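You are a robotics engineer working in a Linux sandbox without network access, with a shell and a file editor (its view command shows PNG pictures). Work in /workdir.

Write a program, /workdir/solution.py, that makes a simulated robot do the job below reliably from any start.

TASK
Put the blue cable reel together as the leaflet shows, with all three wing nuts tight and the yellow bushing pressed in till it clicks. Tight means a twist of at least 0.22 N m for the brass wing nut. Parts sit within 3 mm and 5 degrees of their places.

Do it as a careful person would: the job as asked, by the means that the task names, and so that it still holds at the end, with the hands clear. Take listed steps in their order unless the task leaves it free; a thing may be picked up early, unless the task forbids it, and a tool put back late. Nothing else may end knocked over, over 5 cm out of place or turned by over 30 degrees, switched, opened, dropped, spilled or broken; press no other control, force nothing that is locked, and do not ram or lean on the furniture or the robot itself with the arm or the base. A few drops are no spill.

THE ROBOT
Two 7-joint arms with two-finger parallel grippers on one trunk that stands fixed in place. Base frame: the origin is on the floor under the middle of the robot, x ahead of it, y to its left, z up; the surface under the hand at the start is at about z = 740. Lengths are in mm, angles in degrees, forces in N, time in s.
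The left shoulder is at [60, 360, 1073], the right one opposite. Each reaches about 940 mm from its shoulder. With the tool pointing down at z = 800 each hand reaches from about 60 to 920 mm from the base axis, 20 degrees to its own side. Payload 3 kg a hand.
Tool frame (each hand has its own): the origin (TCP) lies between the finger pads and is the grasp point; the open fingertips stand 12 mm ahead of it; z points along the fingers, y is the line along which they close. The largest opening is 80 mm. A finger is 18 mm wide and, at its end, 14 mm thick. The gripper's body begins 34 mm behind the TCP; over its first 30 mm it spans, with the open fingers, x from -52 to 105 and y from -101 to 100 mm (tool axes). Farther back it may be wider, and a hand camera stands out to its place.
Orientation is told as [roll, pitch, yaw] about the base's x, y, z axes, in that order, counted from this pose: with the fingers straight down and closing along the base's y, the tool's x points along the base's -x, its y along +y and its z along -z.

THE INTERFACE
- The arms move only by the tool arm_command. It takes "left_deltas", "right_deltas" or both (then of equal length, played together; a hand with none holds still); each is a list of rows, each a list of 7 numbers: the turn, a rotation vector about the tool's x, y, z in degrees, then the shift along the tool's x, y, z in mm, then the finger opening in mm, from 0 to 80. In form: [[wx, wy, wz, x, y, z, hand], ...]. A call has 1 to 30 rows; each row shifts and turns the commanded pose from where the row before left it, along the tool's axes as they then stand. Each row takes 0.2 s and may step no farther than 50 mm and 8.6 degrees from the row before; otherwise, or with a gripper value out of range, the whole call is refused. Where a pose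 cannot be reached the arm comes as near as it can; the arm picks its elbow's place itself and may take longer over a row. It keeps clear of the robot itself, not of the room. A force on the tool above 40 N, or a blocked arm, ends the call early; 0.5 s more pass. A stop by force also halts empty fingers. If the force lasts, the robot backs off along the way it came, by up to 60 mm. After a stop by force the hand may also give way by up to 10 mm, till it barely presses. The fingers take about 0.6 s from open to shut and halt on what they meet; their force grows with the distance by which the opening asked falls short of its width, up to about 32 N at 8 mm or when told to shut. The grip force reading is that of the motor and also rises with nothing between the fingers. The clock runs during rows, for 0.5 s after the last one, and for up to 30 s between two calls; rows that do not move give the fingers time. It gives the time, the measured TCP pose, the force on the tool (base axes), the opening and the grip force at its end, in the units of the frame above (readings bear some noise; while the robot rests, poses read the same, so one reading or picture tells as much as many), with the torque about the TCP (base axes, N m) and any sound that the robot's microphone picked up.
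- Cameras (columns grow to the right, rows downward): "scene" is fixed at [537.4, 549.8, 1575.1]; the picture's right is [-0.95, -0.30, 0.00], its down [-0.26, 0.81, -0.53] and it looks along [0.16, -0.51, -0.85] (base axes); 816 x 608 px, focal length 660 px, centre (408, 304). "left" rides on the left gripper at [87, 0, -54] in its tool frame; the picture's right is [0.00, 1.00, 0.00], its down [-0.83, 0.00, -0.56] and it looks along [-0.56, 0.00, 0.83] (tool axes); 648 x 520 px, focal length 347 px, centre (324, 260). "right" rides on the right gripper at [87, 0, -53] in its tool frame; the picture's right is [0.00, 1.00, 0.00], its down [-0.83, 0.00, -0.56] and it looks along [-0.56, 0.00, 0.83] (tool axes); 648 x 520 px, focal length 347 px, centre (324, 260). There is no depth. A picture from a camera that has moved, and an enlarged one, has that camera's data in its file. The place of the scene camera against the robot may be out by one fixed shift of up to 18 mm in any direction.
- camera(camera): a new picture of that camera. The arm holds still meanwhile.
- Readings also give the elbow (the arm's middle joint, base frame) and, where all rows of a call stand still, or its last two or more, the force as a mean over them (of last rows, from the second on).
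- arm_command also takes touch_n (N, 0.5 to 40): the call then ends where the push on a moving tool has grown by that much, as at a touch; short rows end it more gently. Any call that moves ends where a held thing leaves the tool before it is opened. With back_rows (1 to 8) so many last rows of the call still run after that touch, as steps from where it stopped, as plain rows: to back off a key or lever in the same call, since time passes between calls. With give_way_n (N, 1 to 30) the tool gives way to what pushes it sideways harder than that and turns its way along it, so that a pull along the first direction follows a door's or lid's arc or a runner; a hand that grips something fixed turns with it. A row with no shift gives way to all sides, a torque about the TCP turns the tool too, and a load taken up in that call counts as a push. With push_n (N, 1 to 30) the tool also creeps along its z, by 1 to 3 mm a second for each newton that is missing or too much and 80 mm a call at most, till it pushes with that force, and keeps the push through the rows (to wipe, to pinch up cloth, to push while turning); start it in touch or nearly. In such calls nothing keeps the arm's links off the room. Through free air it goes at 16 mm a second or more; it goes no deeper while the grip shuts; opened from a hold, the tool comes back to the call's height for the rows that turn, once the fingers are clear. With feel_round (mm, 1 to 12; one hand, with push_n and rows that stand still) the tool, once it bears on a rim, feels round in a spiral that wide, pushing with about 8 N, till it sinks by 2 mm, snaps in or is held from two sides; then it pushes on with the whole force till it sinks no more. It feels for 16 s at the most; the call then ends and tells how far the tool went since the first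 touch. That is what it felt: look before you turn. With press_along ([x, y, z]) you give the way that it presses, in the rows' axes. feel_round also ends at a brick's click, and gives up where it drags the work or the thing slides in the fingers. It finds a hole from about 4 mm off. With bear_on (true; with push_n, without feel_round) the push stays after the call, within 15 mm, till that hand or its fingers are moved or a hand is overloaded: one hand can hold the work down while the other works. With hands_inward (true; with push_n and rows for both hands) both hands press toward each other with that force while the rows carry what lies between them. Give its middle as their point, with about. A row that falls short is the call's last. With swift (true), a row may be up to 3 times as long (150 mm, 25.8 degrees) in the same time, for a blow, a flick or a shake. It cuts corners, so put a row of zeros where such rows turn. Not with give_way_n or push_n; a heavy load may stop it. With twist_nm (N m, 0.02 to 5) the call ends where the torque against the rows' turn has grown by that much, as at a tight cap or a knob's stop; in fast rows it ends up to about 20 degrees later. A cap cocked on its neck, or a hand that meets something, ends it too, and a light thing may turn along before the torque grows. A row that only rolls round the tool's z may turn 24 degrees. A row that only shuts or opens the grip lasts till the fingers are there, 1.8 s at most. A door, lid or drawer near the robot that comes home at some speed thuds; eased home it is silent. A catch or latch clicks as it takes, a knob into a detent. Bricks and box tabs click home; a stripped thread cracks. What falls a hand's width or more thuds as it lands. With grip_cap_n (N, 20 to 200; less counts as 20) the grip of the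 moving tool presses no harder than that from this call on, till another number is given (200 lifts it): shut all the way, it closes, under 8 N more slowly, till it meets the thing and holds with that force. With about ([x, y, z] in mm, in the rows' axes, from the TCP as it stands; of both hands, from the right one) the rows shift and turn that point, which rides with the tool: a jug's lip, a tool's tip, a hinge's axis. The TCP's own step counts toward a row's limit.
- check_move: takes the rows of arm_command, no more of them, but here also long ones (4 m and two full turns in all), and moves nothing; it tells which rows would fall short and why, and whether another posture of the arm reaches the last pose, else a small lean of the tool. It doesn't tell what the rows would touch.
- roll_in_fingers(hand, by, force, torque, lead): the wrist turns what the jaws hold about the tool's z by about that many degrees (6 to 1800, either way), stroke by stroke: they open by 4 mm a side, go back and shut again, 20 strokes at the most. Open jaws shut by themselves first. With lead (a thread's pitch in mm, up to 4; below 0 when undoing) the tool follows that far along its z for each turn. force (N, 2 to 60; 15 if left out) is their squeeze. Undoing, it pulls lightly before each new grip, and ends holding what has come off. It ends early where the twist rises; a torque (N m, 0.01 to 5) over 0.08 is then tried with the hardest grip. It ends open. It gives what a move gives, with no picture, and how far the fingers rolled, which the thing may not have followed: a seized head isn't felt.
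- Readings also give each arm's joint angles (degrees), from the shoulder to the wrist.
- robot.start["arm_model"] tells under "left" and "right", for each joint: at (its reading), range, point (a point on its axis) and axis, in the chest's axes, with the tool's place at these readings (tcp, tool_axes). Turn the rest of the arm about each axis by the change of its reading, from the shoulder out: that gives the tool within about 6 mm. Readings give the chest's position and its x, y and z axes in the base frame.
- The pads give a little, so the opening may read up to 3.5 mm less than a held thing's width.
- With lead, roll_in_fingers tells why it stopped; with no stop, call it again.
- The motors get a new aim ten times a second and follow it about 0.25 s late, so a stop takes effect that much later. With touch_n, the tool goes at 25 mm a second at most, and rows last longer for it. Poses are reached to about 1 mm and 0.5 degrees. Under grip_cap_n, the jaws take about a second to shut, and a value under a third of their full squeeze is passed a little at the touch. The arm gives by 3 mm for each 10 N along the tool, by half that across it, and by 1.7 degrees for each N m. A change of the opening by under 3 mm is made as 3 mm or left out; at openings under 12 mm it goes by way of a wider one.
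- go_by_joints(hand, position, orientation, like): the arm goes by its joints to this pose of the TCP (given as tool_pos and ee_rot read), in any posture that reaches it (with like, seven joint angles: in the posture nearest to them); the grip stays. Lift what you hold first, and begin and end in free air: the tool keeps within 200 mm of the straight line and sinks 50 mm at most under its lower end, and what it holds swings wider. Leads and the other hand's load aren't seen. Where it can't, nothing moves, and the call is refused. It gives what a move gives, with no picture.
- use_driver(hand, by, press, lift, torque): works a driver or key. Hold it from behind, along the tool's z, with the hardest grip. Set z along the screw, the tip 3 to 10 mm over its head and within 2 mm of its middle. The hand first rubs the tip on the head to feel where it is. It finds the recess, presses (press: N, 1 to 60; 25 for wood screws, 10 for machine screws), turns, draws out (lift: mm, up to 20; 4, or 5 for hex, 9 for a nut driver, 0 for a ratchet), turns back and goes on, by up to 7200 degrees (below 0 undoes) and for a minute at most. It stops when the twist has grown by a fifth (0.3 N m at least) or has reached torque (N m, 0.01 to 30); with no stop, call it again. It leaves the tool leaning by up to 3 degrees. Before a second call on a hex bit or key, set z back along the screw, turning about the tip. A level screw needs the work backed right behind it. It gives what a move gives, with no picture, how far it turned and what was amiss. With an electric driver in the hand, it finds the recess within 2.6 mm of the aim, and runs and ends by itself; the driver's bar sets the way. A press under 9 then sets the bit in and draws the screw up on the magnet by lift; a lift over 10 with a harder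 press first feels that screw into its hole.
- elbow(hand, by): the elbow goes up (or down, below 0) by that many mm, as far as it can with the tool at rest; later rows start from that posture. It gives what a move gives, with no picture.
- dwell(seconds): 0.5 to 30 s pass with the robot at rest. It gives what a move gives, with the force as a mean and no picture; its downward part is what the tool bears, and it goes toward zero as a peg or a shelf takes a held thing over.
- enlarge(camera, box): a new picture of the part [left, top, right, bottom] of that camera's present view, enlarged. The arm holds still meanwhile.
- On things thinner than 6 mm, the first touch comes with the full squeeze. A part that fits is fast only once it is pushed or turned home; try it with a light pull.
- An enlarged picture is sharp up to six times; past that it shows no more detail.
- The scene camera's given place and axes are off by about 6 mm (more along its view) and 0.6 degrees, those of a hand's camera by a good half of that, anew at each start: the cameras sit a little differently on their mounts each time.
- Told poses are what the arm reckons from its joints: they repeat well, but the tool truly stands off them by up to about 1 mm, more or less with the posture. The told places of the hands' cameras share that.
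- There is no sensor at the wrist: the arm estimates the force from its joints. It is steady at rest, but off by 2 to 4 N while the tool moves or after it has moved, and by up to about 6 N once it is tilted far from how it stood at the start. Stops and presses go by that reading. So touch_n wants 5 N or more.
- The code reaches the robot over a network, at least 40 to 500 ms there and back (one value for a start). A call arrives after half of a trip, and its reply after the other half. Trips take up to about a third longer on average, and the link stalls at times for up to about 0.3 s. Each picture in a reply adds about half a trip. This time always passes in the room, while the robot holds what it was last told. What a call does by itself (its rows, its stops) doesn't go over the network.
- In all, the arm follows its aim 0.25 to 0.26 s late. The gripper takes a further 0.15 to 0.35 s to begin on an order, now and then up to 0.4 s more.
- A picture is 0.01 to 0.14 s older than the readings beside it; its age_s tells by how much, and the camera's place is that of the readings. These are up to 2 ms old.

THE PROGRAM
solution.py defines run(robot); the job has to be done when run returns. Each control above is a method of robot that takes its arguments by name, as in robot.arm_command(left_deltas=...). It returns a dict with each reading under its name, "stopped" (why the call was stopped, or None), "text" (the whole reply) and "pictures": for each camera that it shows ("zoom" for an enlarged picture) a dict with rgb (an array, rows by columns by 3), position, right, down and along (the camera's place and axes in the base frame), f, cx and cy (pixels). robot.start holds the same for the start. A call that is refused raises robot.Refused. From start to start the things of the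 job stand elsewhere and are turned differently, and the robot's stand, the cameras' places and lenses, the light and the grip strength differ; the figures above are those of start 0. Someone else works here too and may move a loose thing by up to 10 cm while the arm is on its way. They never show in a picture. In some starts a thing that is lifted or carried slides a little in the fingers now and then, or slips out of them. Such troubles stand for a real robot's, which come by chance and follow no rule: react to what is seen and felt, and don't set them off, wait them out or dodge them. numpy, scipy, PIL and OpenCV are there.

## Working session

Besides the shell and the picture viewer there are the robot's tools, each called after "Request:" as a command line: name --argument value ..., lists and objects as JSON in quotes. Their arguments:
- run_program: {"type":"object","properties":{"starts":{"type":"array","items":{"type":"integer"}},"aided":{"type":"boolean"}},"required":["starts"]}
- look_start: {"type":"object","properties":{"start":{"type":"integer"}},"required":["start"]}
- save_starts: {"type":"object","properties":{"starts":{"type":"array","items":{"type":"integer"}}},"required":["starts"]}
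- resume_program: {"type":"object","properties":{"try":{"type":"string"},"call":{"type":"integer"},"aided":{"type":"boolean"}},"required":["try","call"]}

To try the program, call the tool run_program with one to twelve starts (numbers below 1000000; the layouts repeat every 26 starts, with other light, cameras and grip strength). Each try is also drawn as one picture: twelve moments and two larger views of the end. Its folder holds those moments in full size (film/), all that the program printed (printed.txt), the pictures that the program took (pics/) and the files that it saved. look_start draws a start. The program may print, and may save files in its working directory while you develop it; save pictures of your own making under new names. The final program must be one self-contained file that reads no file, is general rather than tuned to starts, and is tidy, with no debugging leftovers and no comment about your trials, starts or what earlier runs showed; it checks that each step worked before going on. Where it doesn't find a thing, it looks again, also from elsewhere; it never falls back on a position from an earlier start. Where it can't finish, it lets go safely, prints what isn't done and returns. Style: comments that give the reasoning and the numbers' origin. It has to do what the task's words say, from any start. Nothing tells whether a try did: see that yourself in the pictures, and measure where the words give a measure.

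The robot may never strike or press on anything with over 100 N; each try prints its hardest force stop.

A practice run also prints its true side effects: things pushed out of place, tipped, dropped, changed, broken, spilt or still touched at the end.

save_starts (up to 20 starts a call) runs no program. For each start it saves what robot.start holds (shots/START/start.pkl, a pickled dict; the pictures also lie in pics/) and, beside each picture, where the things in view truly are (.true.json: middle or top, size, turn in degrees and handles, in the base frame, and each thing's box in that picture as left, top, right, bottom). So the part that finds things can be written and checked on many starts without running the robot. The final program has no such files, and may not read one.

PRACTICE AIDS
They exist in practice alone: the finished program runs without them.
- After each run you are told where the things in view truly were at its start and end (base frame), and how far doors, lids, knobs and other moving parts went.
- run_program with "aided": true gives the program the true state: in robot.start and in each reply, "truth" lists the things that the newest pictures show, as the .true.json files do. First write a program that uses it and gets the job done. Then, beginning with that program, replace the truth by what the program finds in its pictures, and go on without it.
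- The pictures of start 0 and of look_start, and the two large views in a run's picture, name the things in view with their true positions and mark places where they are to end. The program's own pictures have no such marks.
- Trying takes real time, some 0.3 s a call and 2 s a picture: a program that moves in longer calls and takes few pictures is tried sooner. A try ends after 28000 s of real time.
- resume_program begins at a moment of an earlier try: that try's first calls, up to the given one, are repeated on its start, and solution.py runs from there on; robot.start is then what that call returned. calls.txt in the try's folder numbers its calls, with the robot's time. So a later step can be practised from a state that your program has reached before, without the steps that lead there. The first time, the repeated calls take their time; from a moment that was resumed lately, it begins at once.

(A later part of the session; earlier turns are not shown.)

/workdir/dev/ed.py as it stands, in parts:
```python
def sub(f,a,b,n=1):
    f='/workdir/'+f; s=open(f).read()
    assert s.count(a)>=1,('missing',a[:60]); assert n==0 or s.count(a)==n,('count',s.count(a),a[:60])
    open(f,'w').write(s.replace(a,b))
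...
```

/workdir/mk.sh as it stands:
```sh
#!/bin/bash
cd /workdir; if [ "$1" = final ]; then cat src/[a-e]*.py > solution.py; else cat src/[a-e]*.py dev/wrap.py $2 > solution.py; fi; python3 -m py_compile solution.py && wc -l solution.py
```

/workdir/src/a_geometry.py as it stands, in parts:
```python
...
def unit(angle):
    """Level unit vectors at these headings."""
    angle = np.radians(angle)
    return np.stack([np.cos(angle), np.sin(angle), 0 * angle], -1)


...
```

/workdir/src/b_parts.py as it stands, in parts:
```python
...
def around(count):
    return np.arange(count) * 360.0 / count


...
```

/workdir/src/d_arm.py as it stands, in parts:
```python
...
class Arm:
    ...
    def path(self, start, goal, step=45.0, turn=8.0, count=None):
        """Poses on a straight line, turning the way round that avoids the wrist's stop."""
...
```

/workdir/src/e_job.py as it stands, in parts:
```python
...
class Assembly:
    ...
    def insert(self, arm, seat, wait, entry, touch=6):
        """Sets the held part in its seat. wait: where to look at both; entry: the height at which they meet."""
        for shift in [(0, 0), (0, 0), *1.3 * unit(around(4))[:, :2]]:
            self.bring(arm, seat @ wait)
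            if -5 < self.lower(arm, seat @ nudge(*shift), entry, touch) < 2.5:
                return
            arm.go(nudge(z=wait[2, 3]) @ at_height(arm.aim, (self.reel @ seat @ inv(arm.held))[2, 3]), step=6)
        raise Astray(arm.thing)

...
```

```bash
cd /workdir && cat src/d_arm.py; cat dev/wrap.py; cat dev/sum.sh dev/seg.sh dev/ed.py
```

```text
# ---------------------------------------------------------------- moving

CRUISE = 930.0      # TCP height at which the empty hand clears the finished reel by 40 mm
REACH = 800.0       # level reach from a shoulder with the fingers down, from the task's figures


def hand_pose(place, yaw, lean=np.zeros(3)):
    """The tool pointing down at a yaw, then leaned by a level rotation vector. The camera looks along the yaw."""
    return nudge(*place, *lean) @ nudge(rz=yaw) @ DOWN


def yaw_and_lean(tool):
    """The inverse of hand_pose."""
    axis = np.cross(UP, -tool[:3, 2])
    lean = axis / (norm(axis) + 1e-12) * tilt(tool)
    return heading((nudge(0, 0, 0, *-lean) @ tool @ DOWN)[:3, 0]), lean


def is_clear(tool, opening, obstacles, margin=4.0):
    """Whether the hand, and the room behind it, is clear of the table and the obstacles."""
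    return (apply(tool, under_hand(opening))[:, 2].min() > TABLE + 0.9
            and not any(in_hand(apply(inv(tool) @ pose, cloud(part)), opening, margin).any()
                        for part, pose in obstacles if apart(pose, tool) < part.radius + 220))


def fell_short(reply):
    return reply["stopped"] or "out of reach" in reply["text"]


class Relief:
    """The height of the tallest obstacle within a margin of each place, on a 2 mm grid."""

    def __init__(self, obstacles, margin=6):
        self.heights = np.full(np.diff(REGION, axis=0)[0] // 2, TABLE, np.float32)
        for part, pose in obstacles:
            points = apply(pose, cloud(part))
            np.maximum.at(self.heights, self.cells(points), points[:, 2])
        self.heights = cv2.dilate(self.heights, cv2.getStructuringElement(cv2.MORPH_ELLIPSE, (margin + 1, margin + 1)))

    def cells(self, points):
        return tuple(np.clip((points[..., k] - REGION[0, k]) / 2, 0, size - 1).astype(int)
                     for k, size in enumerate(self.heights.shape))

    def lift(self, points):
        """How far these points have to be raised to pass over everything."""
        return (self.heights[self.cells(points)] - points[..., 2]).max()


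class Arm:
    def __init__(self, robot, side):
        self.robot, self.side = robot, side
        self.outward = 1 if side == "left" else -1
        self.shoulder = nudge(60, 360 * self.outward, 1073)
        self.mount = np.eye(4)              # the camera's true place against its told one
        self.doubt = 4.0                    # how far that may be out, until it is calibrated
        self.grip = 80.0
        self.thing = self.hold = None       # what is in the fingers, and how it was taken
        self.held = None                    # its pose in the tool's frame
        self.note(robot.start)
        self.aim = self.pose                # where the next row starts from
        self.lens = apply(inv(self.pose), np.array(robot.start["pictures"][side]["position"]))

    def note(self, reply):
        self.pose = nudge(*reply[self.side + "_tool_pos"])
        self.pose[:3, :3] = Rotation.from_euler("xyz", reply[self.side + "_ee_rot"], degrees=True).as_matrix()
        self.pose = self.pose @ DOWN
        self.width = reply[self.side + "_grip_width"]
        self.squeeze = reply[self.side + "_grasp_force"]
        self.twist = reply[self.side + "_ft_torque"][2]

    def wrist(self, tool):
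        """The last joint's angle from the middle of its range: it follows the yaw less the arm's bearing."""
        bearing = heading(tool[:3, 3] - self.shoulder[:3, 3])
        return wrap(yaw_and_lean(tool)[0] - bearing + 45 * self.outward)

    def stretch(self, tool):
        """How far a pose is beyond reach: the wrist lies 210 mm behind the TCP and 88 mm to any side."""
        x, y, z = apply(inv(tool), self.shoulder[:3, 3])
        return np.hypot(np.hypot(x, y) - 88, z + 210) - (REACH - 86)

    def path(self, start, goal, step=45.0, turn=8.0, count=None):
        """Poses on a straight line, turning the way round that avoids the wrist's stop."""
        (yaw, lean), (goal_yaw, goal_lean) = yaw_and_lean(start), yaw_and_lean(goal)
        swing = self.wrist(goal) - self.wrist(start)
        swing += wrap(goal_yaw - yaw - swing)
        shift = goal[:3, 3] - start[:3, 3]
        count = count or int(max(norm(shift) / step, np.hypot(swing, norm(goal_lean - lean)) / turn) - 1e-6) + 1
        return [hand_pose(start[:3, 3] + shift * part, yaw + swing * part, lean + (goal_lean - lean) * part)
                for part in np.arange(1, count + 1) / count]

    def through(self, goals, step, turn):
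        return [pose for start, goal in zip([self.aim, *goals], goals) for pose in self.path(start, goal, step, turn)]

    def rows(self, poses):
        steps = [inv(a) @ b for a, b in zip([self.aim] + poses, poses)]
        return [[*np.round([*turn_of(step), *step[:3, 3]], 4).tolist(), float(self.grip)] for step in steps]

    def command(self, rows, **options):
        """Plays rows; the reply's text covers all the calls that this takes."""
        text = ""
        for first in range(0, len(rows), 30):
            reply = self.robot.arm_command(**{self.side + "_deltas": rows[first:first + 30]}, **options)
            self.note(reply)
            text += reply["text"]
            if fell_short(reply):
                break
        return {**reply, "text": text}

    def move(self, *goals, grip=None, step=45.0, turn=8.0, rest=0, **options):
        """Straight moves through the goals, followed by rest rows. Returns the robot's reply."""
        goals = goals or [self.aim]
        goal = goals[-1]
        self.grip = self.grip if grip is None else grip
        way = inv(self.aim) @ goal
        reply = self.command(self.rows(self.through(goals, step, turn) + [goal] * rest), **options)
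        miss = inv(goal) @ self.pose
        if fell_short(reply) or "push_n" in options:
            self.aim = self.pose
        elif norm(way[:3, 3]) > 3 or norm(turn_of(way)) > 3:
            # Part of the miss is lasting, more so after a long way; the next move makes up for that part.
            self.aim = goal @ nudge(*miss[:3, 3] * (0.8 if norm(way[:3, 3]) > 60 else 0.35), *0.3 * turn_of(miss))
        else:
            self.aim = goal
        if self.thing:
            self.thing.pose = self.pose @ self.held
            if self.width < 1.5 or "left the tool" in reply["text"]:
                lost, self.thing = self.thing, None
                raise Astray(lost)
        return reply

    def go(self, *goals, **options):
        """A move through free air, which has to arrive."""
        reply = self.move(*goals, **options)
        miss = inv(goals[-1]) @ self.pose
        # After a push of 10 N the robot's own aim lies 7 mm from ours, which one move does not make up.
        if norm(miss[:3, 3]) > (6 if fell_short(reply) else 14) or norm(turn_of(miss)) > 4:
            raise Stuck(f"the {self.side} hand did not get to {goals[-1][:3, 3].round()}: {reply['stopped'] or 'out of reach'}")

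    def rise(self, z=CRUISE):
        """Straight up, except that a stretched arm has to draw in a little on the way."""
        if self.pose[2, 3] < z - 3:
            goal = at_height(self.aim, z)
            self.go(nudge(*unit(heading((self.shoulder - goal)[:3, 3])) * max(self.stretch(goal), 0)) @ goal)

    def travel(self, goal, grip=None):
        """Up, across and down, so that the hand passes over everything on the table."""
        # A leaning hand's body hangs lower than its fingers, and so may what it holds.
        z = CRUISE + 1.5 * max(tilt(goal), tilt(self.aim), 20) - 30 + 45 * bool(self.thing)
        self.rise(z)
        self.go(at_height(goal, max(z, goal[2, 3])), grip=grip, rest=1)
        if goal[2, 3] < z:
            self.go(goal, rest=1)

    def carry(self, goal, obstacles):
        """Takes what is held to a pose, round tall things rather than over them, and no higher than need be."""
        # The upper flange sags and sways on its collar, so it is given a wider berth.
        aside, above = (24, 20) if self.thing.part is UpperFlange else (6, 9)
        start, end, relief = self.aim, goal @ inv(self.held), Relief(obstacles, aside)
        load = apply(self.held, cloud(self.thing.part)[:800])
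        # A leaning hand also has to get its wrist past things.
        hand = under_hand(self.width, 260 if max(tilt(start), tilt(end)) > 18 else 35)
        shapes = np.array([np.vstack([load, hand]) @ pose[:3, :3].T for pose in [start] + self.path(start, end, count=24)])
        lowest = TABLE - shapes[:, :len(load), 2].min()

        def height(a, b, shapes):
            return relief.lift(np.linspace([*a[:2, 3], 0], [*b[:2, 3], 0], len(shapes))[:, None] + shapes) + above

        def detours(pose, shape):
            # Only over the strip of the table that the job is known to stand on.
            xs = 600, 800, start[0, 3], end[0, 3]
            vias = [nudge(*length * unit(angle + heading(pose[:3, 0]))) @ pose
                    for length in (45, 100, 160, 220) for angle in around(12)]
            return [(via, height(pose, via, np.array([shape] * 16))) for via in [pose] + vias
                    if min(xs) <= via[0, 3] <= max(xs) and self.stretch(via) <= max(self.stretch(pose), -15)]

        def route(out, back, middle):
            """The corners of three level legs, and their cost: length, weighted by height."""
            heights = np.maximum.accumulate([start[2, 3], out[1], middle, max(back[1], end[2, 3])])
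            corners = [at_height(pose, z) for pose, z in zip((start, out[0], out[0], back[0], back[0], end), heights[1:].repeat(2))]
            points = np.array([pose[:3, 3] for pose in (start, *corners, end)])
            return norm(np.diff(points, axis=0), axis=1) @ (points[1:, 2] / 2 + points[:-1, 2] / 2 - lowest + 20), corners

        best, least = None, np.inf
        pairs = itertools.product(detours(start, shapes[0]), detours(end, shapes[-1]))
        for bound, out, back in sorted(((route(*pair, 0)[0], *pair) for pair in pairs), key=lambda item: item[0]):
            if bound >= least:
                break
            cost, corners = route(out, back, height(out[0], back[0], shapes))
            if cost < least:
                best, least = corners, cost
        # Each rise ends with a row at rest, or the arm would cut the corner.
        self.go(*[best[k] for k in (0, 0, 1, 2, 2, 3, 4, 4, 5)], step=20, turn=7)

    def press(self, depth):
        """Aims that much further down, whatever is in the way."""
        goal = nudge(z=-depth) @ self.aim
        reply = self.command(self.rows([goal, goal]))
        self.aim = self.pose if reply["stopped"] else goal
        return reply

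    def reaches(self, *goals):
        """Whether the hand can go through these poses in turn, clear of the robot itself."""
        rows = self.rows(self.through(goals, 400, 75))[:30]
        return "fall short" not in self.robot.check_move(**{self.side + "_deltas": rows})["text"]

        self.thing = None
        self.move(grip=opening, rest=2)

    def look(self):
        return View(self.robot.camera(camera=self.side)["pictures"][self.side], self)

    def within_reach(self, tool, slack=30):
        """The pose, drawn in towards the shoulder if need be."""
        offset = (tool - self.shoulder)[:2, 3]
        return nudge(*offset * min((REACH - slack) / norm(offset) - 1, 0)) @ tool

    def park(self):
        self.travel(hand_pose((480, 400 * self.outward, 1000), 0))




# ================= DEV WRAPPER =================
import pickle as _pk, sys as _sys, traceback as _tb, time as _time
np.set_printoptions(precision=1,suppress=True,linewidth=220)
_LOG=open('log.txt','w'); _print=print
def _log(*a): _print(*a,file=_LOG,flush=True)
def print(*a): _print(*a); _log(*a)
_T0=_time.time()
_S=dict(n=0,truth={},views=[],fits=[])
_NAMES={'lower flange':'lower reel flange','upper flange':'upper reel flange','axle tube':'axle tube','stave':'barrel stave','wing nut':'brass wing nut','bushing':'axle bushing'}
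def _d(T): return '%s y%.1f t%.1f'%(T[:3,3],heading(T[:3,0]),tilt(T))
def _who(k=2):
    f=_sys._getframe(k); out=[]
    while f and len(out)<2:
        n=f.f_code.co_name
        if n not in('move','go','command','set_grip','rise','travel','<listcomp>','<lambda>','w','look','<genexpr>') and not n.startswith('_'): out.append(n)
        f=f.f_back
    return '<'.join(out)
class _Robot:
    def __init__(s,r): s.r=r; s.start=r.start; s.Refused=r.Refused
    def __getattr__(s,name):
        def w(**kw):
            r=getattr(s.r,name)(**kw); _S['n']+=1; _S['last']=r
            if name=='camera':
                _S['truth']=r.get('truth',[])
                if not _S['views']: _log('camera keys',list(r))
            if name=='arm_command' and 'crack' in r['text']: _print('CRACK',_S['n'])
            if name=='check_move' and 'fall short' in r['text']: _log(_S['n'],'check',_who(),r['text'][:130].replace('\n',' '))
            return r
        return w
_cmd=Arm.command
def _command(s,rows,**kw):
    r=_cmd(s,rows,**kw)
    extra=[l for l in r['text'].split('\n') if not l.startswith(('t:','left_','right_','chest','left joints','right joints'))]
    y,l=yaw_and_lean(s.pose)
    if 'thud' in r['text'] or 'left the tool' in r['text']: _print('DROP',_S['n'],_who(),s.pose[:3,3])
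    extra=[e.replace('the force on the tool changed by as much as was asked','touch').replace('; the commanded pose is now the measured one','') for e in extra]
    _log(_S['n'],s.side[0],_who(),s.pose[:3,3],'y%.1f l%.1f'%(y,norm(l)),'f',np.array(r[s.side+'_force']),'m%.2f'%r[s.side+'_ft_torque'][2],'w',s.width,'g',s.squeeze,'q7 %d'%r[s.side+'_joint angles'][6],'t%d r%d'%(r['t'],_time.time()-_T0),' '.join(extra)[:260])
    return r
Arm.command=_command
_look=Arm.look
def _lk(s):
    v=_look(s); v.n=_S['n']; v.truth=_S['truth']
    _S['views'].append(dict(n=v.n,side=s.side,tool=v.tool,opening=v.opening,truth=v.truth,who=_who(),mount=s.mount,lens=s.lens)); return v
Arm.look=_lk
def _err(part,T,v):
    ts=[t for t in getattr(v,'truth',[]) if t['name']==_NAMES.get(part.name)]
    if not ts: return ''
    c=apply(T,np.array([-3.9 if part is Stave else 0,0,part.height/2])); t=min(ts,key=lambda t:norm(c-t['centre']))
    ye=wrap(heading(T[:3,0])-t['yaw']-(90 if part is Stave else 0),part.symmetry) if part.symmetry else 0
    return 'ERR %s y%.1f truetilt %s'%(c-t['centre'],ye,t.get('tilt'))
_fit=fit
def fit(part,view,pose,sigma,others=(),frame=None):
    T,sh=_fit(part,view,pose,sigma,others,frame); who=_who(); views=[view]
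    if _S['fits'] and _S['fits'][-1]['views']==[view.n] and abs(_S['fits'][-1]['T']-T).max()<.3: return T,sh
    _S['fits'].append(dict(part=part.name,views=[v.n for v in views],T=T,T0=pose,share=sh,who=who,others=[(p.name,q) for p,q in others]))
    if 'detect' not in who and 'guesses' not in who: _log('    fit',who,part.name,[v.n for v in views],'%.2f'%sh,_d(T),_err(part,T,views[-1]),('inhand %s %s'%((inv(frame)@T)[:3,3],turn_of(inv(frame)@T@inv(pose)@frame)) if frame is not None else ''))
    return T,sh
_fa=Assembly.find_again
def _find_again(s,t):
    _fa(s,t); _log('    FOUND',t.part.name,_d(t.pose),'z2 %.2f xup %.2f'%(t.pose[2,2],t.pose[2,0]),_err(t.part,t.pose,type('v',(),dict(truth=_S['truth']))))
Assembly.find_again=_find_again
_fall=fit_all
def fit_all(part,views,pose,others):
    T,sh=_fall(part,views,pose,others); _S['fits'].append(dict(part=part.name,views=[v.n for v in views],T=T,T0=pose,share=sh,who='all',others=[(p.name,q) for p,q in others]))
    if sh>.45: _log('      all',part.name,'%.2f'%sh,_d(T),_err(part,T,views[-1]))
    return T,sh
_ch=Assembly.choose_hold
def _choose_hold(s,arm,t,holds,targets):
    h,T=_ch(s,arm,t,holds,targets)
    if h: _log('    HOLD',arm.side,t.part.name,'cost %.0f w%.0f lean %.0f -> %.0f'%(h.cost,h.width,tilt(t.pose@h.pose),tilt(T@h.pose)),_d(T))
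    return h,T
Assembly.choose_hold=_choose_hold
_cal=calibrate
def calibrate(views,pose):
    T,sh=_cal(views,pose); m=views[0].arm.mount
    _log('    CAL',views[0].arm.side,'%.2f'%sh,m[:3,3],np.round(turn_of(m),2).tolist(),_d(T),_err(LowerFlange,T,views[-1])); _S['mount_'+views[0].arm.side]=m
    return T,sh
_run=run
def _save(job,name):
    _S.setdefault('states',{})[_S['n']]=dict(name=name,reel=job.reel,fitted=[(p.name,q) for p,q in job.fitted],loose=[(t.part.name,t.pose) for t in job.loose],mounts=[a.mount for a in job.arms],grips=[a.grip for a in job.arms],extra={k:v for k,v in vars(job).items() if k=='stave_side'})
    _log('== STATE',_S['n'],name)
def _load(job,st):
    P={p.name:p for p in(LowerFlange,UpperFlange,Tube,Stave,Nut,Bushing,Comb)}
    job.reel=np.array(st['reel']); job.fitted=[(P[p],np.array(q)) for p,q in st['fitted']]; job.loose=[Thing(P[p],np.array(q)) for p,q in st['loose']]
    for a,m,g in zip(job.arms,st['mounts'],st['grips']): a.mount=np.array(m); a.doubt=.3; a.grip=g; _S['mount_'+a.side]=a.mount
    for k,v in st['extra'].items(): setattr(job,k,v)
for _n in('calibrate_cameras','fit_tube','fit_stave','fit_upper_flange','fit_nut','fit_bushing','recover'):
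    def _mk(f,n=_n):
        def g(s,*a):
            try: r=f(s,*a)
            except Astray as e:
                _log('!! ASTRAY',n,e,_d(e.thing.pose),'line',[x.name for x in _tb.extract_tb(e.__traceback__)][1:]); _print('astray',_S['n'],n,e); _save(s,'astray %d'%s.loose.index(e.thing)); raise
            except Stuck as e:
                _log('!! STUCK',n,e,'line',[x.name for x in _tb.extract_tb(e.__traceback__)][1:]); _print('stuck',_S['n'],n,e); _save(s,'stuck'); raise
            _save(s,n); return r
        g.__name__='_g'; return g
    setattr(Assembly,_n,_mk(getattr(Assembly,_n)))
def _resume(robot,st):
    job=Assembly(robot); _load(job,st)
    job.survey=job.draw_reel_near=job.calibrate_cameras=lambda: None
    return job
def _truth(arm,*names):
    v=arm.look(); _log('   TRUE',[(t['name'][-5:],t['centre'],t['yaw'],t.get('tilt')) for t in v.truth if any(n in t['name'] for n in names)]); return v
_sg=Arm.set_grip
def _set_grip(s,o):
    _sg(s,o)
    if o==24 and globals().get('TRUTH',1) and s.robot.start.get('truth'): _truth(s,'wing nut','upper')
Arm.set_grip=_set_grip
def run(robot):
    for side in('left','right'):
        if side not in robot.start['pictures']: robot.start['pictures'][side]=robot.camera(camera=side)['pictures'][side]
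    try: globals().get('experiment',_run)(_Robot(robot))
    except Exception: print(_tb.format_exc()[-700:])
    _S.pop('last',None); _pk.dump(_S,open('log.pkl','wb'))
#!/bin/bash
# sum.sh RUN: the short story of a run
for f in $(ls /workdir/runs/$1*/log.txt); do echo "#### $f"
grep -hE "FOUND|STUCK|ASTRAY|Stopped|DROP|thud|crack|drag_free<|check |snap|out of reach|force on the tool|Error" $f | sed 's/; the commanded.*//; s/ f \[[^]]*\]//; s/stops so far.* N//' | cut -c1-${W:-170} | head -${N:-24}
grep -hE "HOLD" $f | sed -E 's/ *HOLD (.)[a-z]* .*(...) cost ([0-9]+) w[0-9]+ lean ([0-9]+) -> ([0-9]+).*/\1:\2:\3:\4/' | tr '\n' ' '; echo
grep -hE "^== STATE" $f | awk '{printf "%s:%s ",$3,$4}' | sed 's/fit_//g'; echo
python3 - $f <<'P'
import re,sys
L=open(sys.argv[1]).read().split('\n'); out=[]; prev=None
for l in L:
    m=re.match(r'(\d+) (.) screw_down\S* \[(.*?)\] y(\S+) .* m(\S+) w (\S+)',l)
    if m:
        c=(m[1],float(m[4]),float(m[5]),float(m[6]))
        if prev and prev[3]<17 and c[3]>23 and int(c[0])==int(prev[0])+1: out.append('%s:%.2f/w%.1f/y%d'%(c[0],prev[2]-c[2],prev[3],prev[1]))
        prev=c
print('twists',*out)
print('min shares',{k:min([float(m[1]) for l in L if (m:=re.search(k+r' \[\d+\] (\S+)',l))] or [9]) for k in('is_seated<check_reel stave','see_reel<bring lower flange','see_reel<bring upper flange')},'lowers',sum('lower<' in l and 'touch' in l for l in L))
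P
done
#!/bin/bash
# seg.sh RUN FROM TO [grep -v pattern]: calls FROM..TO of a log, shortened
awk -v a=$2 -v b=$3 '/^[0-9]+ /{n=$1} n>=a&&n<=b' /workdir/runs/$1*/log.txt | grep -vE "${4:-hold_reel}" | sed 's/stopped in row [0-9]* ([a-z ]*)://; s/; the commanded.*//; s/ q7.* r[0-9]\+//; s/screw_down<fit_nut/sd/; s/(.lange., \[[^]]*\], [-0-9.]*, [0-9]*),//; s/.g nut., //g; s/  */ /g' | if [ -n "$FORCE" ]; then cat; else sed 's/ f \[[^]]*\]//'; fi | cut -c1-${W:-170}
def sub(f,a,b,n=1):
    f='/workdir/'+f; s=open(f).read()
    assert s.count(a)>=1,('missing',a[:60]); assert n==0 or s.count(a)==n,('count',s.count(a),a[:60])
    open(f,'w').write(s.replace(a,b))
def between(f,a,b,new):
    f='/workdir/'+f; s=open(f).read(); i=s.index(a); j=s.index(b,i) if b else len(s)
    open(f,'w').write(s[:i]+new+s[j:])
A,B,C,D,E='src/a_geometry.py','src/b_parts.py','src/c_vision.py','src/d_arm.py','src/e_job.py'
```

```bash
cd /workdir && cat src/c_vision.py
```

```text
# ---------------------------------------------------------------- seeing

class View:
    """One picture of a hand camera, with the hand's state when it was taken."""

    def __init__(self, picture, arm):
        self.arm, self.tool, self.opening = arm, arm.pose, arm.width
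        # The camera's told place strays from the tool's by up to 1.5 mm, so it is reckoned from the tool's.
        self.told = nudge(*apply(arm.pose, arm.lens))
        axes = np.transpose([picture["right"], picture["down"], picture["along"]])
        self.told[:3, :3] = Rotation.from_matrix(axes).as_matrix()
        self.focal = picture["f"]
        self.centre = np.array([picture["cx"], picture["cy"]]) - 0.5
        rgb = np.asarray(picture["rgb"], np.float32)
        # Warmth is red against blue whatever the brightness, on about the scale of the other three.
        self.rgb = np.dstack([rgb, 150 * (rgb[..., 0] - rgb[..., 2]) / (rgb[..., 0] + rgb[..., 2] + 16)])
        self.slopes = {}

    @property
    def pose(self):
        return self.told @ self.arm.mount

    def pixels(self, points):
        """Where points of the camera's frame appear."""
        return points[..., :2] / np.maximum(points[..., 2:], 1.0) * self.focal + self.centre

    def on_plane(self, pixels, z):
        rays = np.append((pixels - self.centre) / self.focal, np.ones((len(pixels), 1)), 1) @ self.pose[:3, :3].T
        return self.pose[:3, 3] + rays * (z - self.pose[2, 3]) / np.minimum(rays[:, 2:], -1e-3)

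    def project(self, to_camera, edges):
        """Pixels of edge samples, and the edges' outward normals in the picture."""
        at, ahead, outside = (self.pixels(apply(to_camera, edges[:, :3] + 0.1 * step))
                              for step in (0, edges[:, 3:6], edges[:, 6:9]))
        normals = (ahead - at) @ [[0, 1], [-1, 0]]
        normals *= np.where(np.sum(normals * (outside - at), 1, keepdims=True) < 0, -1, 1)
        return at, normals / (norm(normals, axis=1, keepdims=True) + 1e-9)

    def inside(self, pixels, border):
        return np.all((pixels > border) & (pixels < np.array(self.rgb.shape[1::-1]) - 1 - border), -1)

    def visible_edges(self, part, pose, others=()):
        """The part's edge samples that neither it, the fingers nor the other parts hide."""
        eye = apply(inv(pose), self.pose[:3, 3])
        # Only the stave's own model holds from all sides.
        edges = part.edges(eye) if pose[2, 2] > 0.9 or issubclass(part, Stave) else outline(part, eye)
        edges = edges[self.inside(self.pixels(apply(inv(self.pose) @ pose, edges[:, :3])), 4)]
        if not len(edges):
            return edges
        sight = eye - edges[:, :3]
        length = norm(sight, axis=1)[:, None]
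        # Lines of sight are sampled up to 45 mm short of the lens, where the hand's own body begins.
        steps = np.minimum(np.r_[1.5:12:1.5, 12:length.max():4], length - 45) / length
        rays = edges[:, None, :3] + sight[:, None] * steps[..., None]
        hidden = part.solid(rays)
        in_tool = apply(inv(self.tool) @ pose, rays)
        # The pads end 5 mm behind the TCP and are 10 mm thick; the camera sees through the gap behind them.
        gap = (in_tool[..., 2] < -6) & (abs(in_tool[..., 1]) < self.opening / 2 + 9)
        hidden |= in_hand(in_tool, self.opening, 1.0) & (in_tool[..., 2] > -33) & ~gap
        for other, other_pose in others:
            hidden |= other.solid(apply(inv(other_pose) @ pose, rays))
        return edges[~hidden.any(1)]

    def sample(self, image, pixels):
        pixels = pixels.astype(np.float32)
        return cv2.remap(image, pixels[..., 0], pixels[..., 1], cv2.INTER_LINEAR, borderMode=cv2.BORDER_REPLICATE)

    def slope(self, blur):
        """Colour gradients along columns and rows, per pixel."""
        if blur not in self.slopes:
            smooth = cv2.GaussianBlur(self.rgb, (0, 0), blur)
            self.slopes[blur] = np.gradient(smooth, axis=(1, 0))
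        return self.slopes[blur]

    def match(self, to_camera, edges, reach):
        """For each sample the best edge within reach (pixels): its place, normal and strength."""
        at, normals = self.project(to_camera, edges)
        steps = np.arange(-reach - 2.5, reach + 2.6, 0.5)
        across = at[:, None] + normals[:, None] * steps[:, None]
        along = (normals @ [[0, 1], [-1, 0]])[:, None]
        profile = np.mean([self.sample(self.rgb, across + k * along) for k in (-2, -1, 0, 1, 2)], 0)
        strength = contrast(2 * gaussian_filter1d(profile, 1.6, axis=1, order=1), edges[:, None, 9:])[:, 4:-4]
        before, middle, after = strength[:, :-2], strength[:, 1:-1], strength[:, 2:]
        peaks = np.where((middle >= before) & (middle > after), np.maximum(middle, 0), 0)
        best = np.arange(len(at)), np.argmax(np.sqrt(peaks) / (1 + (steps[5:-5] / reach) ** 2), 1)
        a, b, c = before[best], middle[best], after[best]
        offset = steps[5:-5][best[1]] + np.clip(0.25 * (a - c) / np.minimum(a - 2 * b + c, -1e-6), -0.5, 0.5)
        return at + normals * offset[:, None], normals, peaks[best]


FAINT = 1.5     # grey levels per pixel: about the steepest slope that grain and wood figure make


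def contrast(slopes, tints):
    """How well outward colour slopes suit the edges' tints."""
    return np.where(tints.any(-1), -np.sum(slopes * tints, -1), norm(slopes[..., :3], axis=-1))


def search(part, view, seeds, shifts, others=()):
    """Of all seed poses moved by all shifts, the one whose edges lie best on the picture's."""
    camera = inv(view.pose)
    best, best_score = seeds[0], -np.inf
    # The blur is matched to the grid's pitch, so that no edge falls between two tries.
    pitch = norm(shifts[1] - shifts[0]) * view.focal / norm((camera @ seeds[0])[:3, 3] + camera[:3, :3] @ UP * part.height / 2)
    blur = float(np.clip(round(pitch) / 2, 1, 5))
    by_column, by_row = view.slope(blur)
    for seed in seeds:
        edges = view.visible_edges(part, seed, others)
        if len(edges) < 8:
            continue
        normals = view.project(camera @ seed, edges)[1]
        pixels = view.pixels(apply(camera @ seed, edges[:, :3]) + (shifts @ camera[:3, :3].T)[:, None])
        slopes = view.sample(by_column, pixels) * normals[:, :1] + view.sample(by_row, pixels) * normals[:, 1:]
        along = (view.sample(by_column, pixels) * normals[:, 1:] - view.sample(by_row, pixels) * normals[:, :1])[..., :3]
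        strength = contrast(slopes, edges[:, 9:]) - np.where(edges[:, 9:].any(1), 0, norm(along, axis=-1))
        scores = np.mean(strength / (abs(strength) + norm(along, axis=-1) + 4 * FAINT / blur), 1)
        if scores.max() > best_score:
            best, best_score = nudge(*shifts[scores.argmax()]) @ seed, scores.max()
    return best


def solve(views, edge_sets, to_camera, sigma):
    """Robust least squares: the parameters that lay the edges on the pictures.

    to_camera(parameters, i) is the part's pose in the camera of view i, and sigma tells how far
    each parameter may be from zero. Also returns the share of samples that met an edge.
    """
    sigma = np.maximum(sigma, 1e-3)
    values = np.zeros(len(sigma))
    used = [i for i, edges in enumerate(edge_sets) if len(edges)]
    if sum(map(len, edge_sets)) < 8:
        return values, 0.0
    for reach in (14, 10, 8, 6, 4, 3, 2, 2) if views[0].arm.doubt > 1 else (6, 4, 3, 2, 2):
        matches = {i: views[i].match(to_camera(values, i), edge_sets[i], reach) for i in used}
        strength = np.concatenate([matches[i][2] for i in used])

        def misses(trial):
            return np.concatenate([np.sum((views[i].pixels(apply(to_camera(trial, i), edge_sets[i][:, :3]))
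                                           - matches[i][0]) * matches[i][1], 1) for i in used])

        start = misses(values)
        jacobian = np.transpose([(misses(values + 0.01 * axis) - start) / 0.01 for axis in np.eye(len(sigma))])
        step = np.zeros(len(sigma))
        for _ in range(8):
            weights = strength / (strength + 2 * FAINT) / (1 + ((start + jacobian @ step) * 3 / reach) ** 2) ** 2
            step = -np.linalg.solve(jacobian.T @ (jacobian * weights[:, None]) + np.diag(sigma ** -2.0),
                                    jacobian.T @ (weights * start) + values / sigma ** 2)
        values = values + step
    return values, np.mean((abs(misses(values)) < 1.2) & (strength > 2 * FAINT))


def fit(part, view, pose, sigma, others=(), frame=None):
    """Refines a pose. sigma: its freedom along and about the axes of frame (the part's own if none)."""
    frame = pose if frame is None else frame
    camera, local = inv(view.pose) @ frame, inv(frame) @ pose
    values, share = solve([view], [view.visible_edges(part, pose, others)],
                          lambda trial, _: camera @ nudge(*trial) @ local, sigma)
    return frame @ nudge(*values) @ local, share


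def calibrate(views, pose):
    """Finds the error of the camera's mount from views of the lower flange from several sides.

    The task gives that error as about 3 mm and 0.3 degrees, and the arm's own as up to 1 mm.
    """
    arm = views[0].arm
    sigma = [5, 5, 10] + [4.5, 4.5, 4.5, 0.4, 0.4, 0.4] + [0.2, 0.2, 0.2] * len(views)
    cameras = [inv(view.told) for view in views]

    def to_camera(values, i):
        return (inv(arm.mount @ nudge(*values[3:9])) @ cameras[i] @ nudge(*values[9 + 3 * i:12 + 3 * i])
                @ pose @ nudge(*values[:2], rz=values[2]))

    edge_sets = [view.visible_edges(LowerFlange, pose) for view in views]
    values, share = solve(views, edge_sets, to_camera, sigma)
    arm.mount, arm.doubt = arm.mount @ nudge(*values[3:9]), 0.3
    return pose @ nudge(*values[:2], rz=values[2]), share


REGION = np.array([(450, -560), (980, 560)])    # the part of the table that the hands can reach
SIGHT = 325.0       # level distance beyond which a nut's wings are less than 3 pixels thick


def plan_view(view, z):
    """The picture laid on a level plane, in cells of 1 mm: their places and colours, and which are seen."""
    xs, ys = np.meshgrid(*(np.arange(*ends, dtype=float) for ends in REGION.T), indexing="ij")
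    plane = np.stack([xs, ys, np.full_like(xs, z)], -1)
    pixels = view.pixels(apply(inv(view.pose), plane))
    return plane, view.sample(view.rgb, pixels), view.inside(pixels, 3)


def summits(scores, size, least, count):
    """The cells of the highest peaks that are more than size apart."""
    peaks = np.argwhere((scores == maximum_filter(scores, size)) & (scores > least))
    return sorted(map(tuple, peaks), key=lambda cell: -scores[cell])[:count]


def scan(part, view, floor, count):
    """The likeliest places of an upright part: its crown is slid over a plan view at its height."""
    plane, plan, seen = plan_view(view, floor + part.crown[0, 2])
    plan = cv2.GaussianBlur(plan, (0, 0), 1.2)
    tints = np.unique(part.crown[:, 9:], axis=0)
    fields = [np.array(np.gradient(plan @ tint), np.float32) for tint in tints]
    fields = [-field / (norm(field, axis=0) + 4 * FAINT) * seen for field in fields]
    half = int(part.radius) + 2
    best, best_yaw = np.full(seen.shape, -np.inf), np.zeros(seen.shape)
    for yaw in around(45) if part is Stave else [0]:
        scores = []
        for field, tint in zip(fields, tints):
            samples = part.crown[(part.crown[:, 9:] == tint).all(1)]
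            cells = np.round(apply(nudge(rz=yaw), samples[:, :3])[:, :2]).astype(int) + half
            kernel = np.zeros((2 * half + 1, 2 * half + 1, 3), np.float32)
            np.add.at(kernel, tuple(cells.T), apply(nudge(rz=yaw), samples[:, 6:9]) / len(samples))
            scores.append(sum(cv2.filter2D(field[k], -1, kernel[..., k], borderType=cv2.BORDER_CONSTANT) for k in (0, 1)))
        # Each of the crown's edges has to be there: one strong edge alone is easily found elsewhere.
        score = np.min(scores, 0)
        best_yaw[score > best] = yaw
        best = np.maximum(best, score)
    return [upright(plane[cell], floor, best_yaw[cell]) for cell in summits(best, half, 0.08, count)]


def yellow_spots(part, view, floor, count):
    """The likeliest places of a nut or the bushing, in any attitude: small patches warmer than the table."""
    plane, plan, seen = plan_view(view, floor + 0.7 * part.height)
    warmth = plan[..., 3] * seen * (norm(plane[..., :2] - view.pose[:2, 3], axis=2) < SIGHT)
    # Brass may glare almost white on top, so that only its slopes are warm; the blur joins them up.
    excess = np.clip(warmth - np.median(warmth[warmth > 10]) - 10, 0, 40)
    near, far = (cv2.GaussianBlur(excess, (0, 0), blur * part.radius) for blur in (0.3, 0.9))
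    spots = []
    # On this scale brass measures 5 to 18, and the staves' shade mostly less than 4.
    for cell in summits(near - far, int(2 * part.radius), 4, count):
        weights = excess * (norm(plane - plane[cell], axis=2) < 1.4 * part.radius)
        spots.append(upright(np.average(plane, (0, 1), weights[..., None] * np.ones(3)), floor))
    return spots


def locate(part, view, guess, span, spread=180, others=()):
    """Finds a standing part within span of a guess and spread of its yaw: its pose and fit."""
    spread, step, doubt = min(spread, part.symmetry / 2), 8 if part is Nut else 3, view.arm.doubt
    seeds = [guess @ nudge(rz=yaw) for yaw in np.arange(-(spread // step), spread // step + 1) * step]
    sigma = 5, 5, doubt, doubt / 10, doubt / 10, 10 if part.symmetry else 0
    pose, share = max((fit(part, view, start, sigma, others) for start in
                       (guess, search(part, view, seeds, grid(span, max(span / 12, 0.8)), others))),
                      key=lambda result: result[1])
    return upright(pose[:3, 3], guess[2, 3], heading(pose[:3, 0])), share


def locate_held(part, view, pose):
    """Finds a part in the fingers, where it may have slid by 10 mm or swung by 16 degrees: its pose and fit."""
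    part, tool, spin = HeldStave if part is Stave else part, view.tool, 2 if part.symmetry else 0
    kept = fit(part, view, pose, (0.5, 0.3, 0.5, 0.3, 0.7, spin), frame=tool)
    sight = (tool - view.pose)[:3, 3] / norm((tool - view.pose)[:3, 3])
    starts = [kept[0]]
    # A stave that slides along its curve also turns about the fingers, and its end may go behind the pads.
    for (depth, most), turn in itertools.product(((0, 16), (8, 4)), (0, -3, 3, -7, 7)) if part is HeldStave else [((0, 16), 0)]:
        seeds = [tool @ nudge(z=depth, ry=swing, rz=turn) @ inv(tool) @ pose for swing in range(-most, most + 1, 2)]
        rough = search(part, view, seeds, grid(10 - depth // 2, 1, tool[:3, [0, 2]].T))
        # A shift along the line of sight shows least, so the fit is started from several places on it.
        starts += [nudge(*shift * sight) @ rough for shift in (0, -3, 3, -6, 6)]

    def merit(result):
        """The share of edges met; those that a pose hides behind the pads count as missed."""
        return result[1] * min(len(view.visible_edges(part, result[0])) / max(len(view.visible_edges(part, pose)), 1), 1)

    slid = max((fit(part, view, start, (3, 0.7, 3, 0.7, 3, spin), frame=tool) for start in starts), key=merit)
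    # Of a nut so little shows that only a much better fit counts as a slide.
    return slid if merit(slid) > merit(kept) + (0.25 if part is Nut else 0.06) else kept


# ---------------------------------------------------------------- finding a part that has fallen

@functools.lru_cache(None)
def outlines(part):
    """The part's outline from all round, for eyes 12 degrees apart in elevation and heading."""
    return np.array([[outline(part, UP * part.height / 2 + 300 * (np.cos(rise) * direction + np.sin(rise) * UP), 36)[:, :6]
                      for direction in unit(around(30))] for rise in np.radians(np.arange(-84, 85, 12))], np.float32)


def grain(view, part, known, blur):
    """Which way the picture's edges run, as the cosine and sine of twice their normal's angle.

    Unlike gradients, these can be blurred without the two sides of a thin line cancelling. Other
    parts of the same kind are blanked out.
    """
    by_column, by_row = (slope[..., 3:] if part in (Nut, Bushing) else slope[..., :3] for slope in view.slope(1.0))
    field = np.dstack([np.sum(by_column ** 2 - by_row ** 2, -1), np.sum(2 * by_column * by_row, -1)])
    field /= np.sum(by_column ** 2 + by_row ** 2, -1, keepdims=True) + (3 * FAINT) ** 2
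    for pose in known:
        pixels = view.pixels(apply(inv(view.pose) @ pose, outline(part, apply(inv(pose), view.pose[:3, 3]))[:, :3]))
        cv2.polylines(field, [np.int32(np.clip(pixels, -1e4, 1e4))], True, (0, 0), 7)
    return cv2.GaussianBlur(field, (0, 0), blur) * np.hypot(1, blur / 1.5)


def rate(part, poses, views, fields):
    """For each of many poses, how well the part's outline lies on the edges of the pictures."""
    total = 0
    for view, field in zip(views, fields):
        to_camera = np.float32(inv(view.pose) @ poses)
        eye = -np.einsum("nij,ni->nj", to_camera[:, :3, :3], to_camera[:, :3, 3]) - UP * part.height / 2
        rise = np.degrees(np.arcsin(eye[:, 2] / norm(eye, axis=1)))
        edges = outlines(part)[np.clip(rise / 12 + 7.5, 0, 14).astype(int), np.round(heading(eye.T) / 12).astype(int)]
        turned = edges.reshape(len(poses), -1, 3) @ to_camera[:, :3, :3].transpose(0, 2, 1)
        points, tangents = turned[:, ::2] + to_camera[:, None, :3, 3], turned[:, 1::2]
        pixels = view.pixels(points)
        u, v = (tangents[..., k] * points[..., 2] - tangents[..., 2] * points[..., k] for k in (0, 1))
        found = view.sample(field, pixels) * view.inside(pixels, 1)[..., None]
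        total += np.minimum((found[..., 0] * (v * v - u * u) - found[..., 1] * 2 * u * v) / (u * u + v * v + 1e-6), 0.8).mean(1)
    return total


def hunt(part, views, places, spread, known, last):
    """The likeliest poses of a part that rests within spread of one of the places, or about as it last did.

    Many poses are drawn at random; the better ones are shaken and kept where that improves them,
    on ever sharper pictures.
    """
    random, middle, count = np.random.default_rng(len(views)), nudge(z=part.height / 2), 30000
    hull = cloud(part)[:300] - middle[:3, 3]

    def turns(vectors):
        poses = np.tile(np.eye(4), (len(vectors), 1, 1))
        poses[:, :3, :3] = Rotation.from_rotvec(vectors, degrees=True).as_matrix()
        return poses

    def draw():
        # Most stand or lie nearly flat, on their front or back; the others are turned anyhow.
        poses = turns(random.uniform(0, 360, (count, 1)) * UP) @ turns(
            random.choice([0, 90, 90, -90, -90, 180], (count, 1)) * (0, 1, 0) + random.normal(size=(count, 3)) * random.choice([5, 12, 50], (count, 1)))
        poses[:, :3, 3] = places[random.integers(len(places), size=count)] + random.uniform(-spread, spread, (count, 3)) * (1, 1, 0)
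        poses[:, 2, 3] -= (poses[:, 2, :3] @ hull.T).min(1)
        return poses @ inv(middle)

    def shaken(poses, size):
        shakes = turns(random.normal(size=(len(poses), 3)) * size * 110 / (part.radius + part.height))
        shakes[:, :3, 3] = random.normal(size=(len(poses), 3)) * size * 0.7
        return poses @ middle @ shakes @ inv(middle)

    fields = [grain(view, part, known, 6) for view in views]
    batches = [draw() for _ in range(1 + int(len(places) * spread ** 2 / 2500))] + [shaken(np.array([last] * 200), 8)]
    poses, scores = np.vstack(batches), np.concatenate([rate(part, batch, views, fields) for batch in batches])
    for blur, keep in ((6, 6000), (5, 2500), (3.5, 1200), (2.5, 500), (1.5, 250)):
        poses = poses[np.argsort(-scores)[:keep]]
        fields = [grain(view, part, known, blur) for view in views]
        scores = rate(part, poses, views, fields)
        for _ in range(40 - 5 * int(blur)):
            trials = shaken(poses, blur * random.uniform(0.1, 1, (keep, 1)))
            trial_scores = rate(part, trials, views, fields)
            poses[trial_scores > scores] = trials[trial_scores > scores]
            scores = np.maximum(scores, trial_scores)
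    best = []
    for pose in poses[np.argsort(-scores)]:
        if len(best) < 5 and not any(alike(part, pose, other) for other in best):
            best.append(pose)
    return best


def alike(part, a, b, slack=8):
    """Whether two poses of a part fill about the same room."""
    step = nudge(z=-part.height / 2) @ inv(a) @ b @ nudge(z=part.height / 2)
    along = abs(step[2, 2]) if part in (Stave, Tube) else step[2, 2]
    across = {Stave: step[0, 0], Nut: abs(step[0, 0])}.get(part, 1)
    return norm(step[:3, 3]) < slack and min(along, across) > 0.93


def settled(part, pose):
    """The plainest way to tell a fitted pose: top end up, and quite upright if nearly so."""
    if part in (Stave, Tube) and pose[2, 2] < 0:
        pose = pose @ end_for_end(part)
    if not part.symmetry:
        pose = pose @ nudge(rz=heading(pose[2, :2]))        # y level
    pose = nudge(z=max(TABLE - apply(pose, skin(part)[0])[:, 2].min(), 0)) @ pose
    floors = TABLE + np.array([0, 8, 111])                  # table; comb or lower flange; closed reel
    floor = floors[np.argmin(abs(floors - pose[2, 3]))]
    # A small part's tilt is seen less well, and it cannot rest a little askew on a plain floor.
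    if pose[2, 2] > np.cos(np.radians(12 if part.height < 25 else 1.5)) and abs(floor - pose[2, 3]) < 3:
        return upright(apply(pose, UP * part.height / 2), floor, heading(pose[:3, 0]))
    if part is Nut and pose[2, 2] < -0.2 and abs(pose[2, 0]) < 0.2:
        lying = nudge(rz=heading(pose[:3, 0])) @ nudge(rx=np.copysign(Nut.on_side, pose[2, 1]))
        low = apply(pose, skin(part)[0])[:, 2].min()
        floor = floors[np.argmin(abs(floors - low))]
        if abs(floor - low) < 3 and lying[:3, 2] @ pose[:3, 2] > 0.97:
            middle = apply(pose, UP * part.height / 2) - apply(lying, UP * part.height / 2)
            return nudge(*middle[:2], floor - apply(lying, skin(part)[0])[:, 2].min()) @ lying
    return pose


def fit_all(part, views, pose, others):
    """Refines a pose in all six ways from several pictures. Returns it and the share of edges met."""
    middle = nudge(z=part.height / 2)
    for _ in range(2):
        cameras = [inv(view.pose) @ pose @ middle for view in views]
        values, share = solve(views, [view.visible_edges(part, pose, others) for view in views],
                              lambda trial, i: cameras[i] @ nudge(*trial) @ inv(middle), [3, 3, 3, 5, 5, 5 if part.symmetry else 0])
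        pose = pose @ middle @ nudge(*values) @ inv(middle)
    return pose, share
```

```bash
cd /workdir && python3 - <<'P'
import sys; sys.path.insert(0,'dev')
from ed import *
sub(E,'''        for shift in [(0, 0), (0, 0), *1.3 * unit(around(4))[:, :2]]:
''','''        # The reel's turn is seen less well than its place, so a stave mostly misses along its groove, the seat's y.
        for shift in ((0, 0), (0, 1.4), (0, -1.4), (0, 0), (1.3, 0), (-1.3, 0), (0, 2.5), (0, -2.5)):
''')
P
./mk.sh
```

```text
1959 solution.py
```

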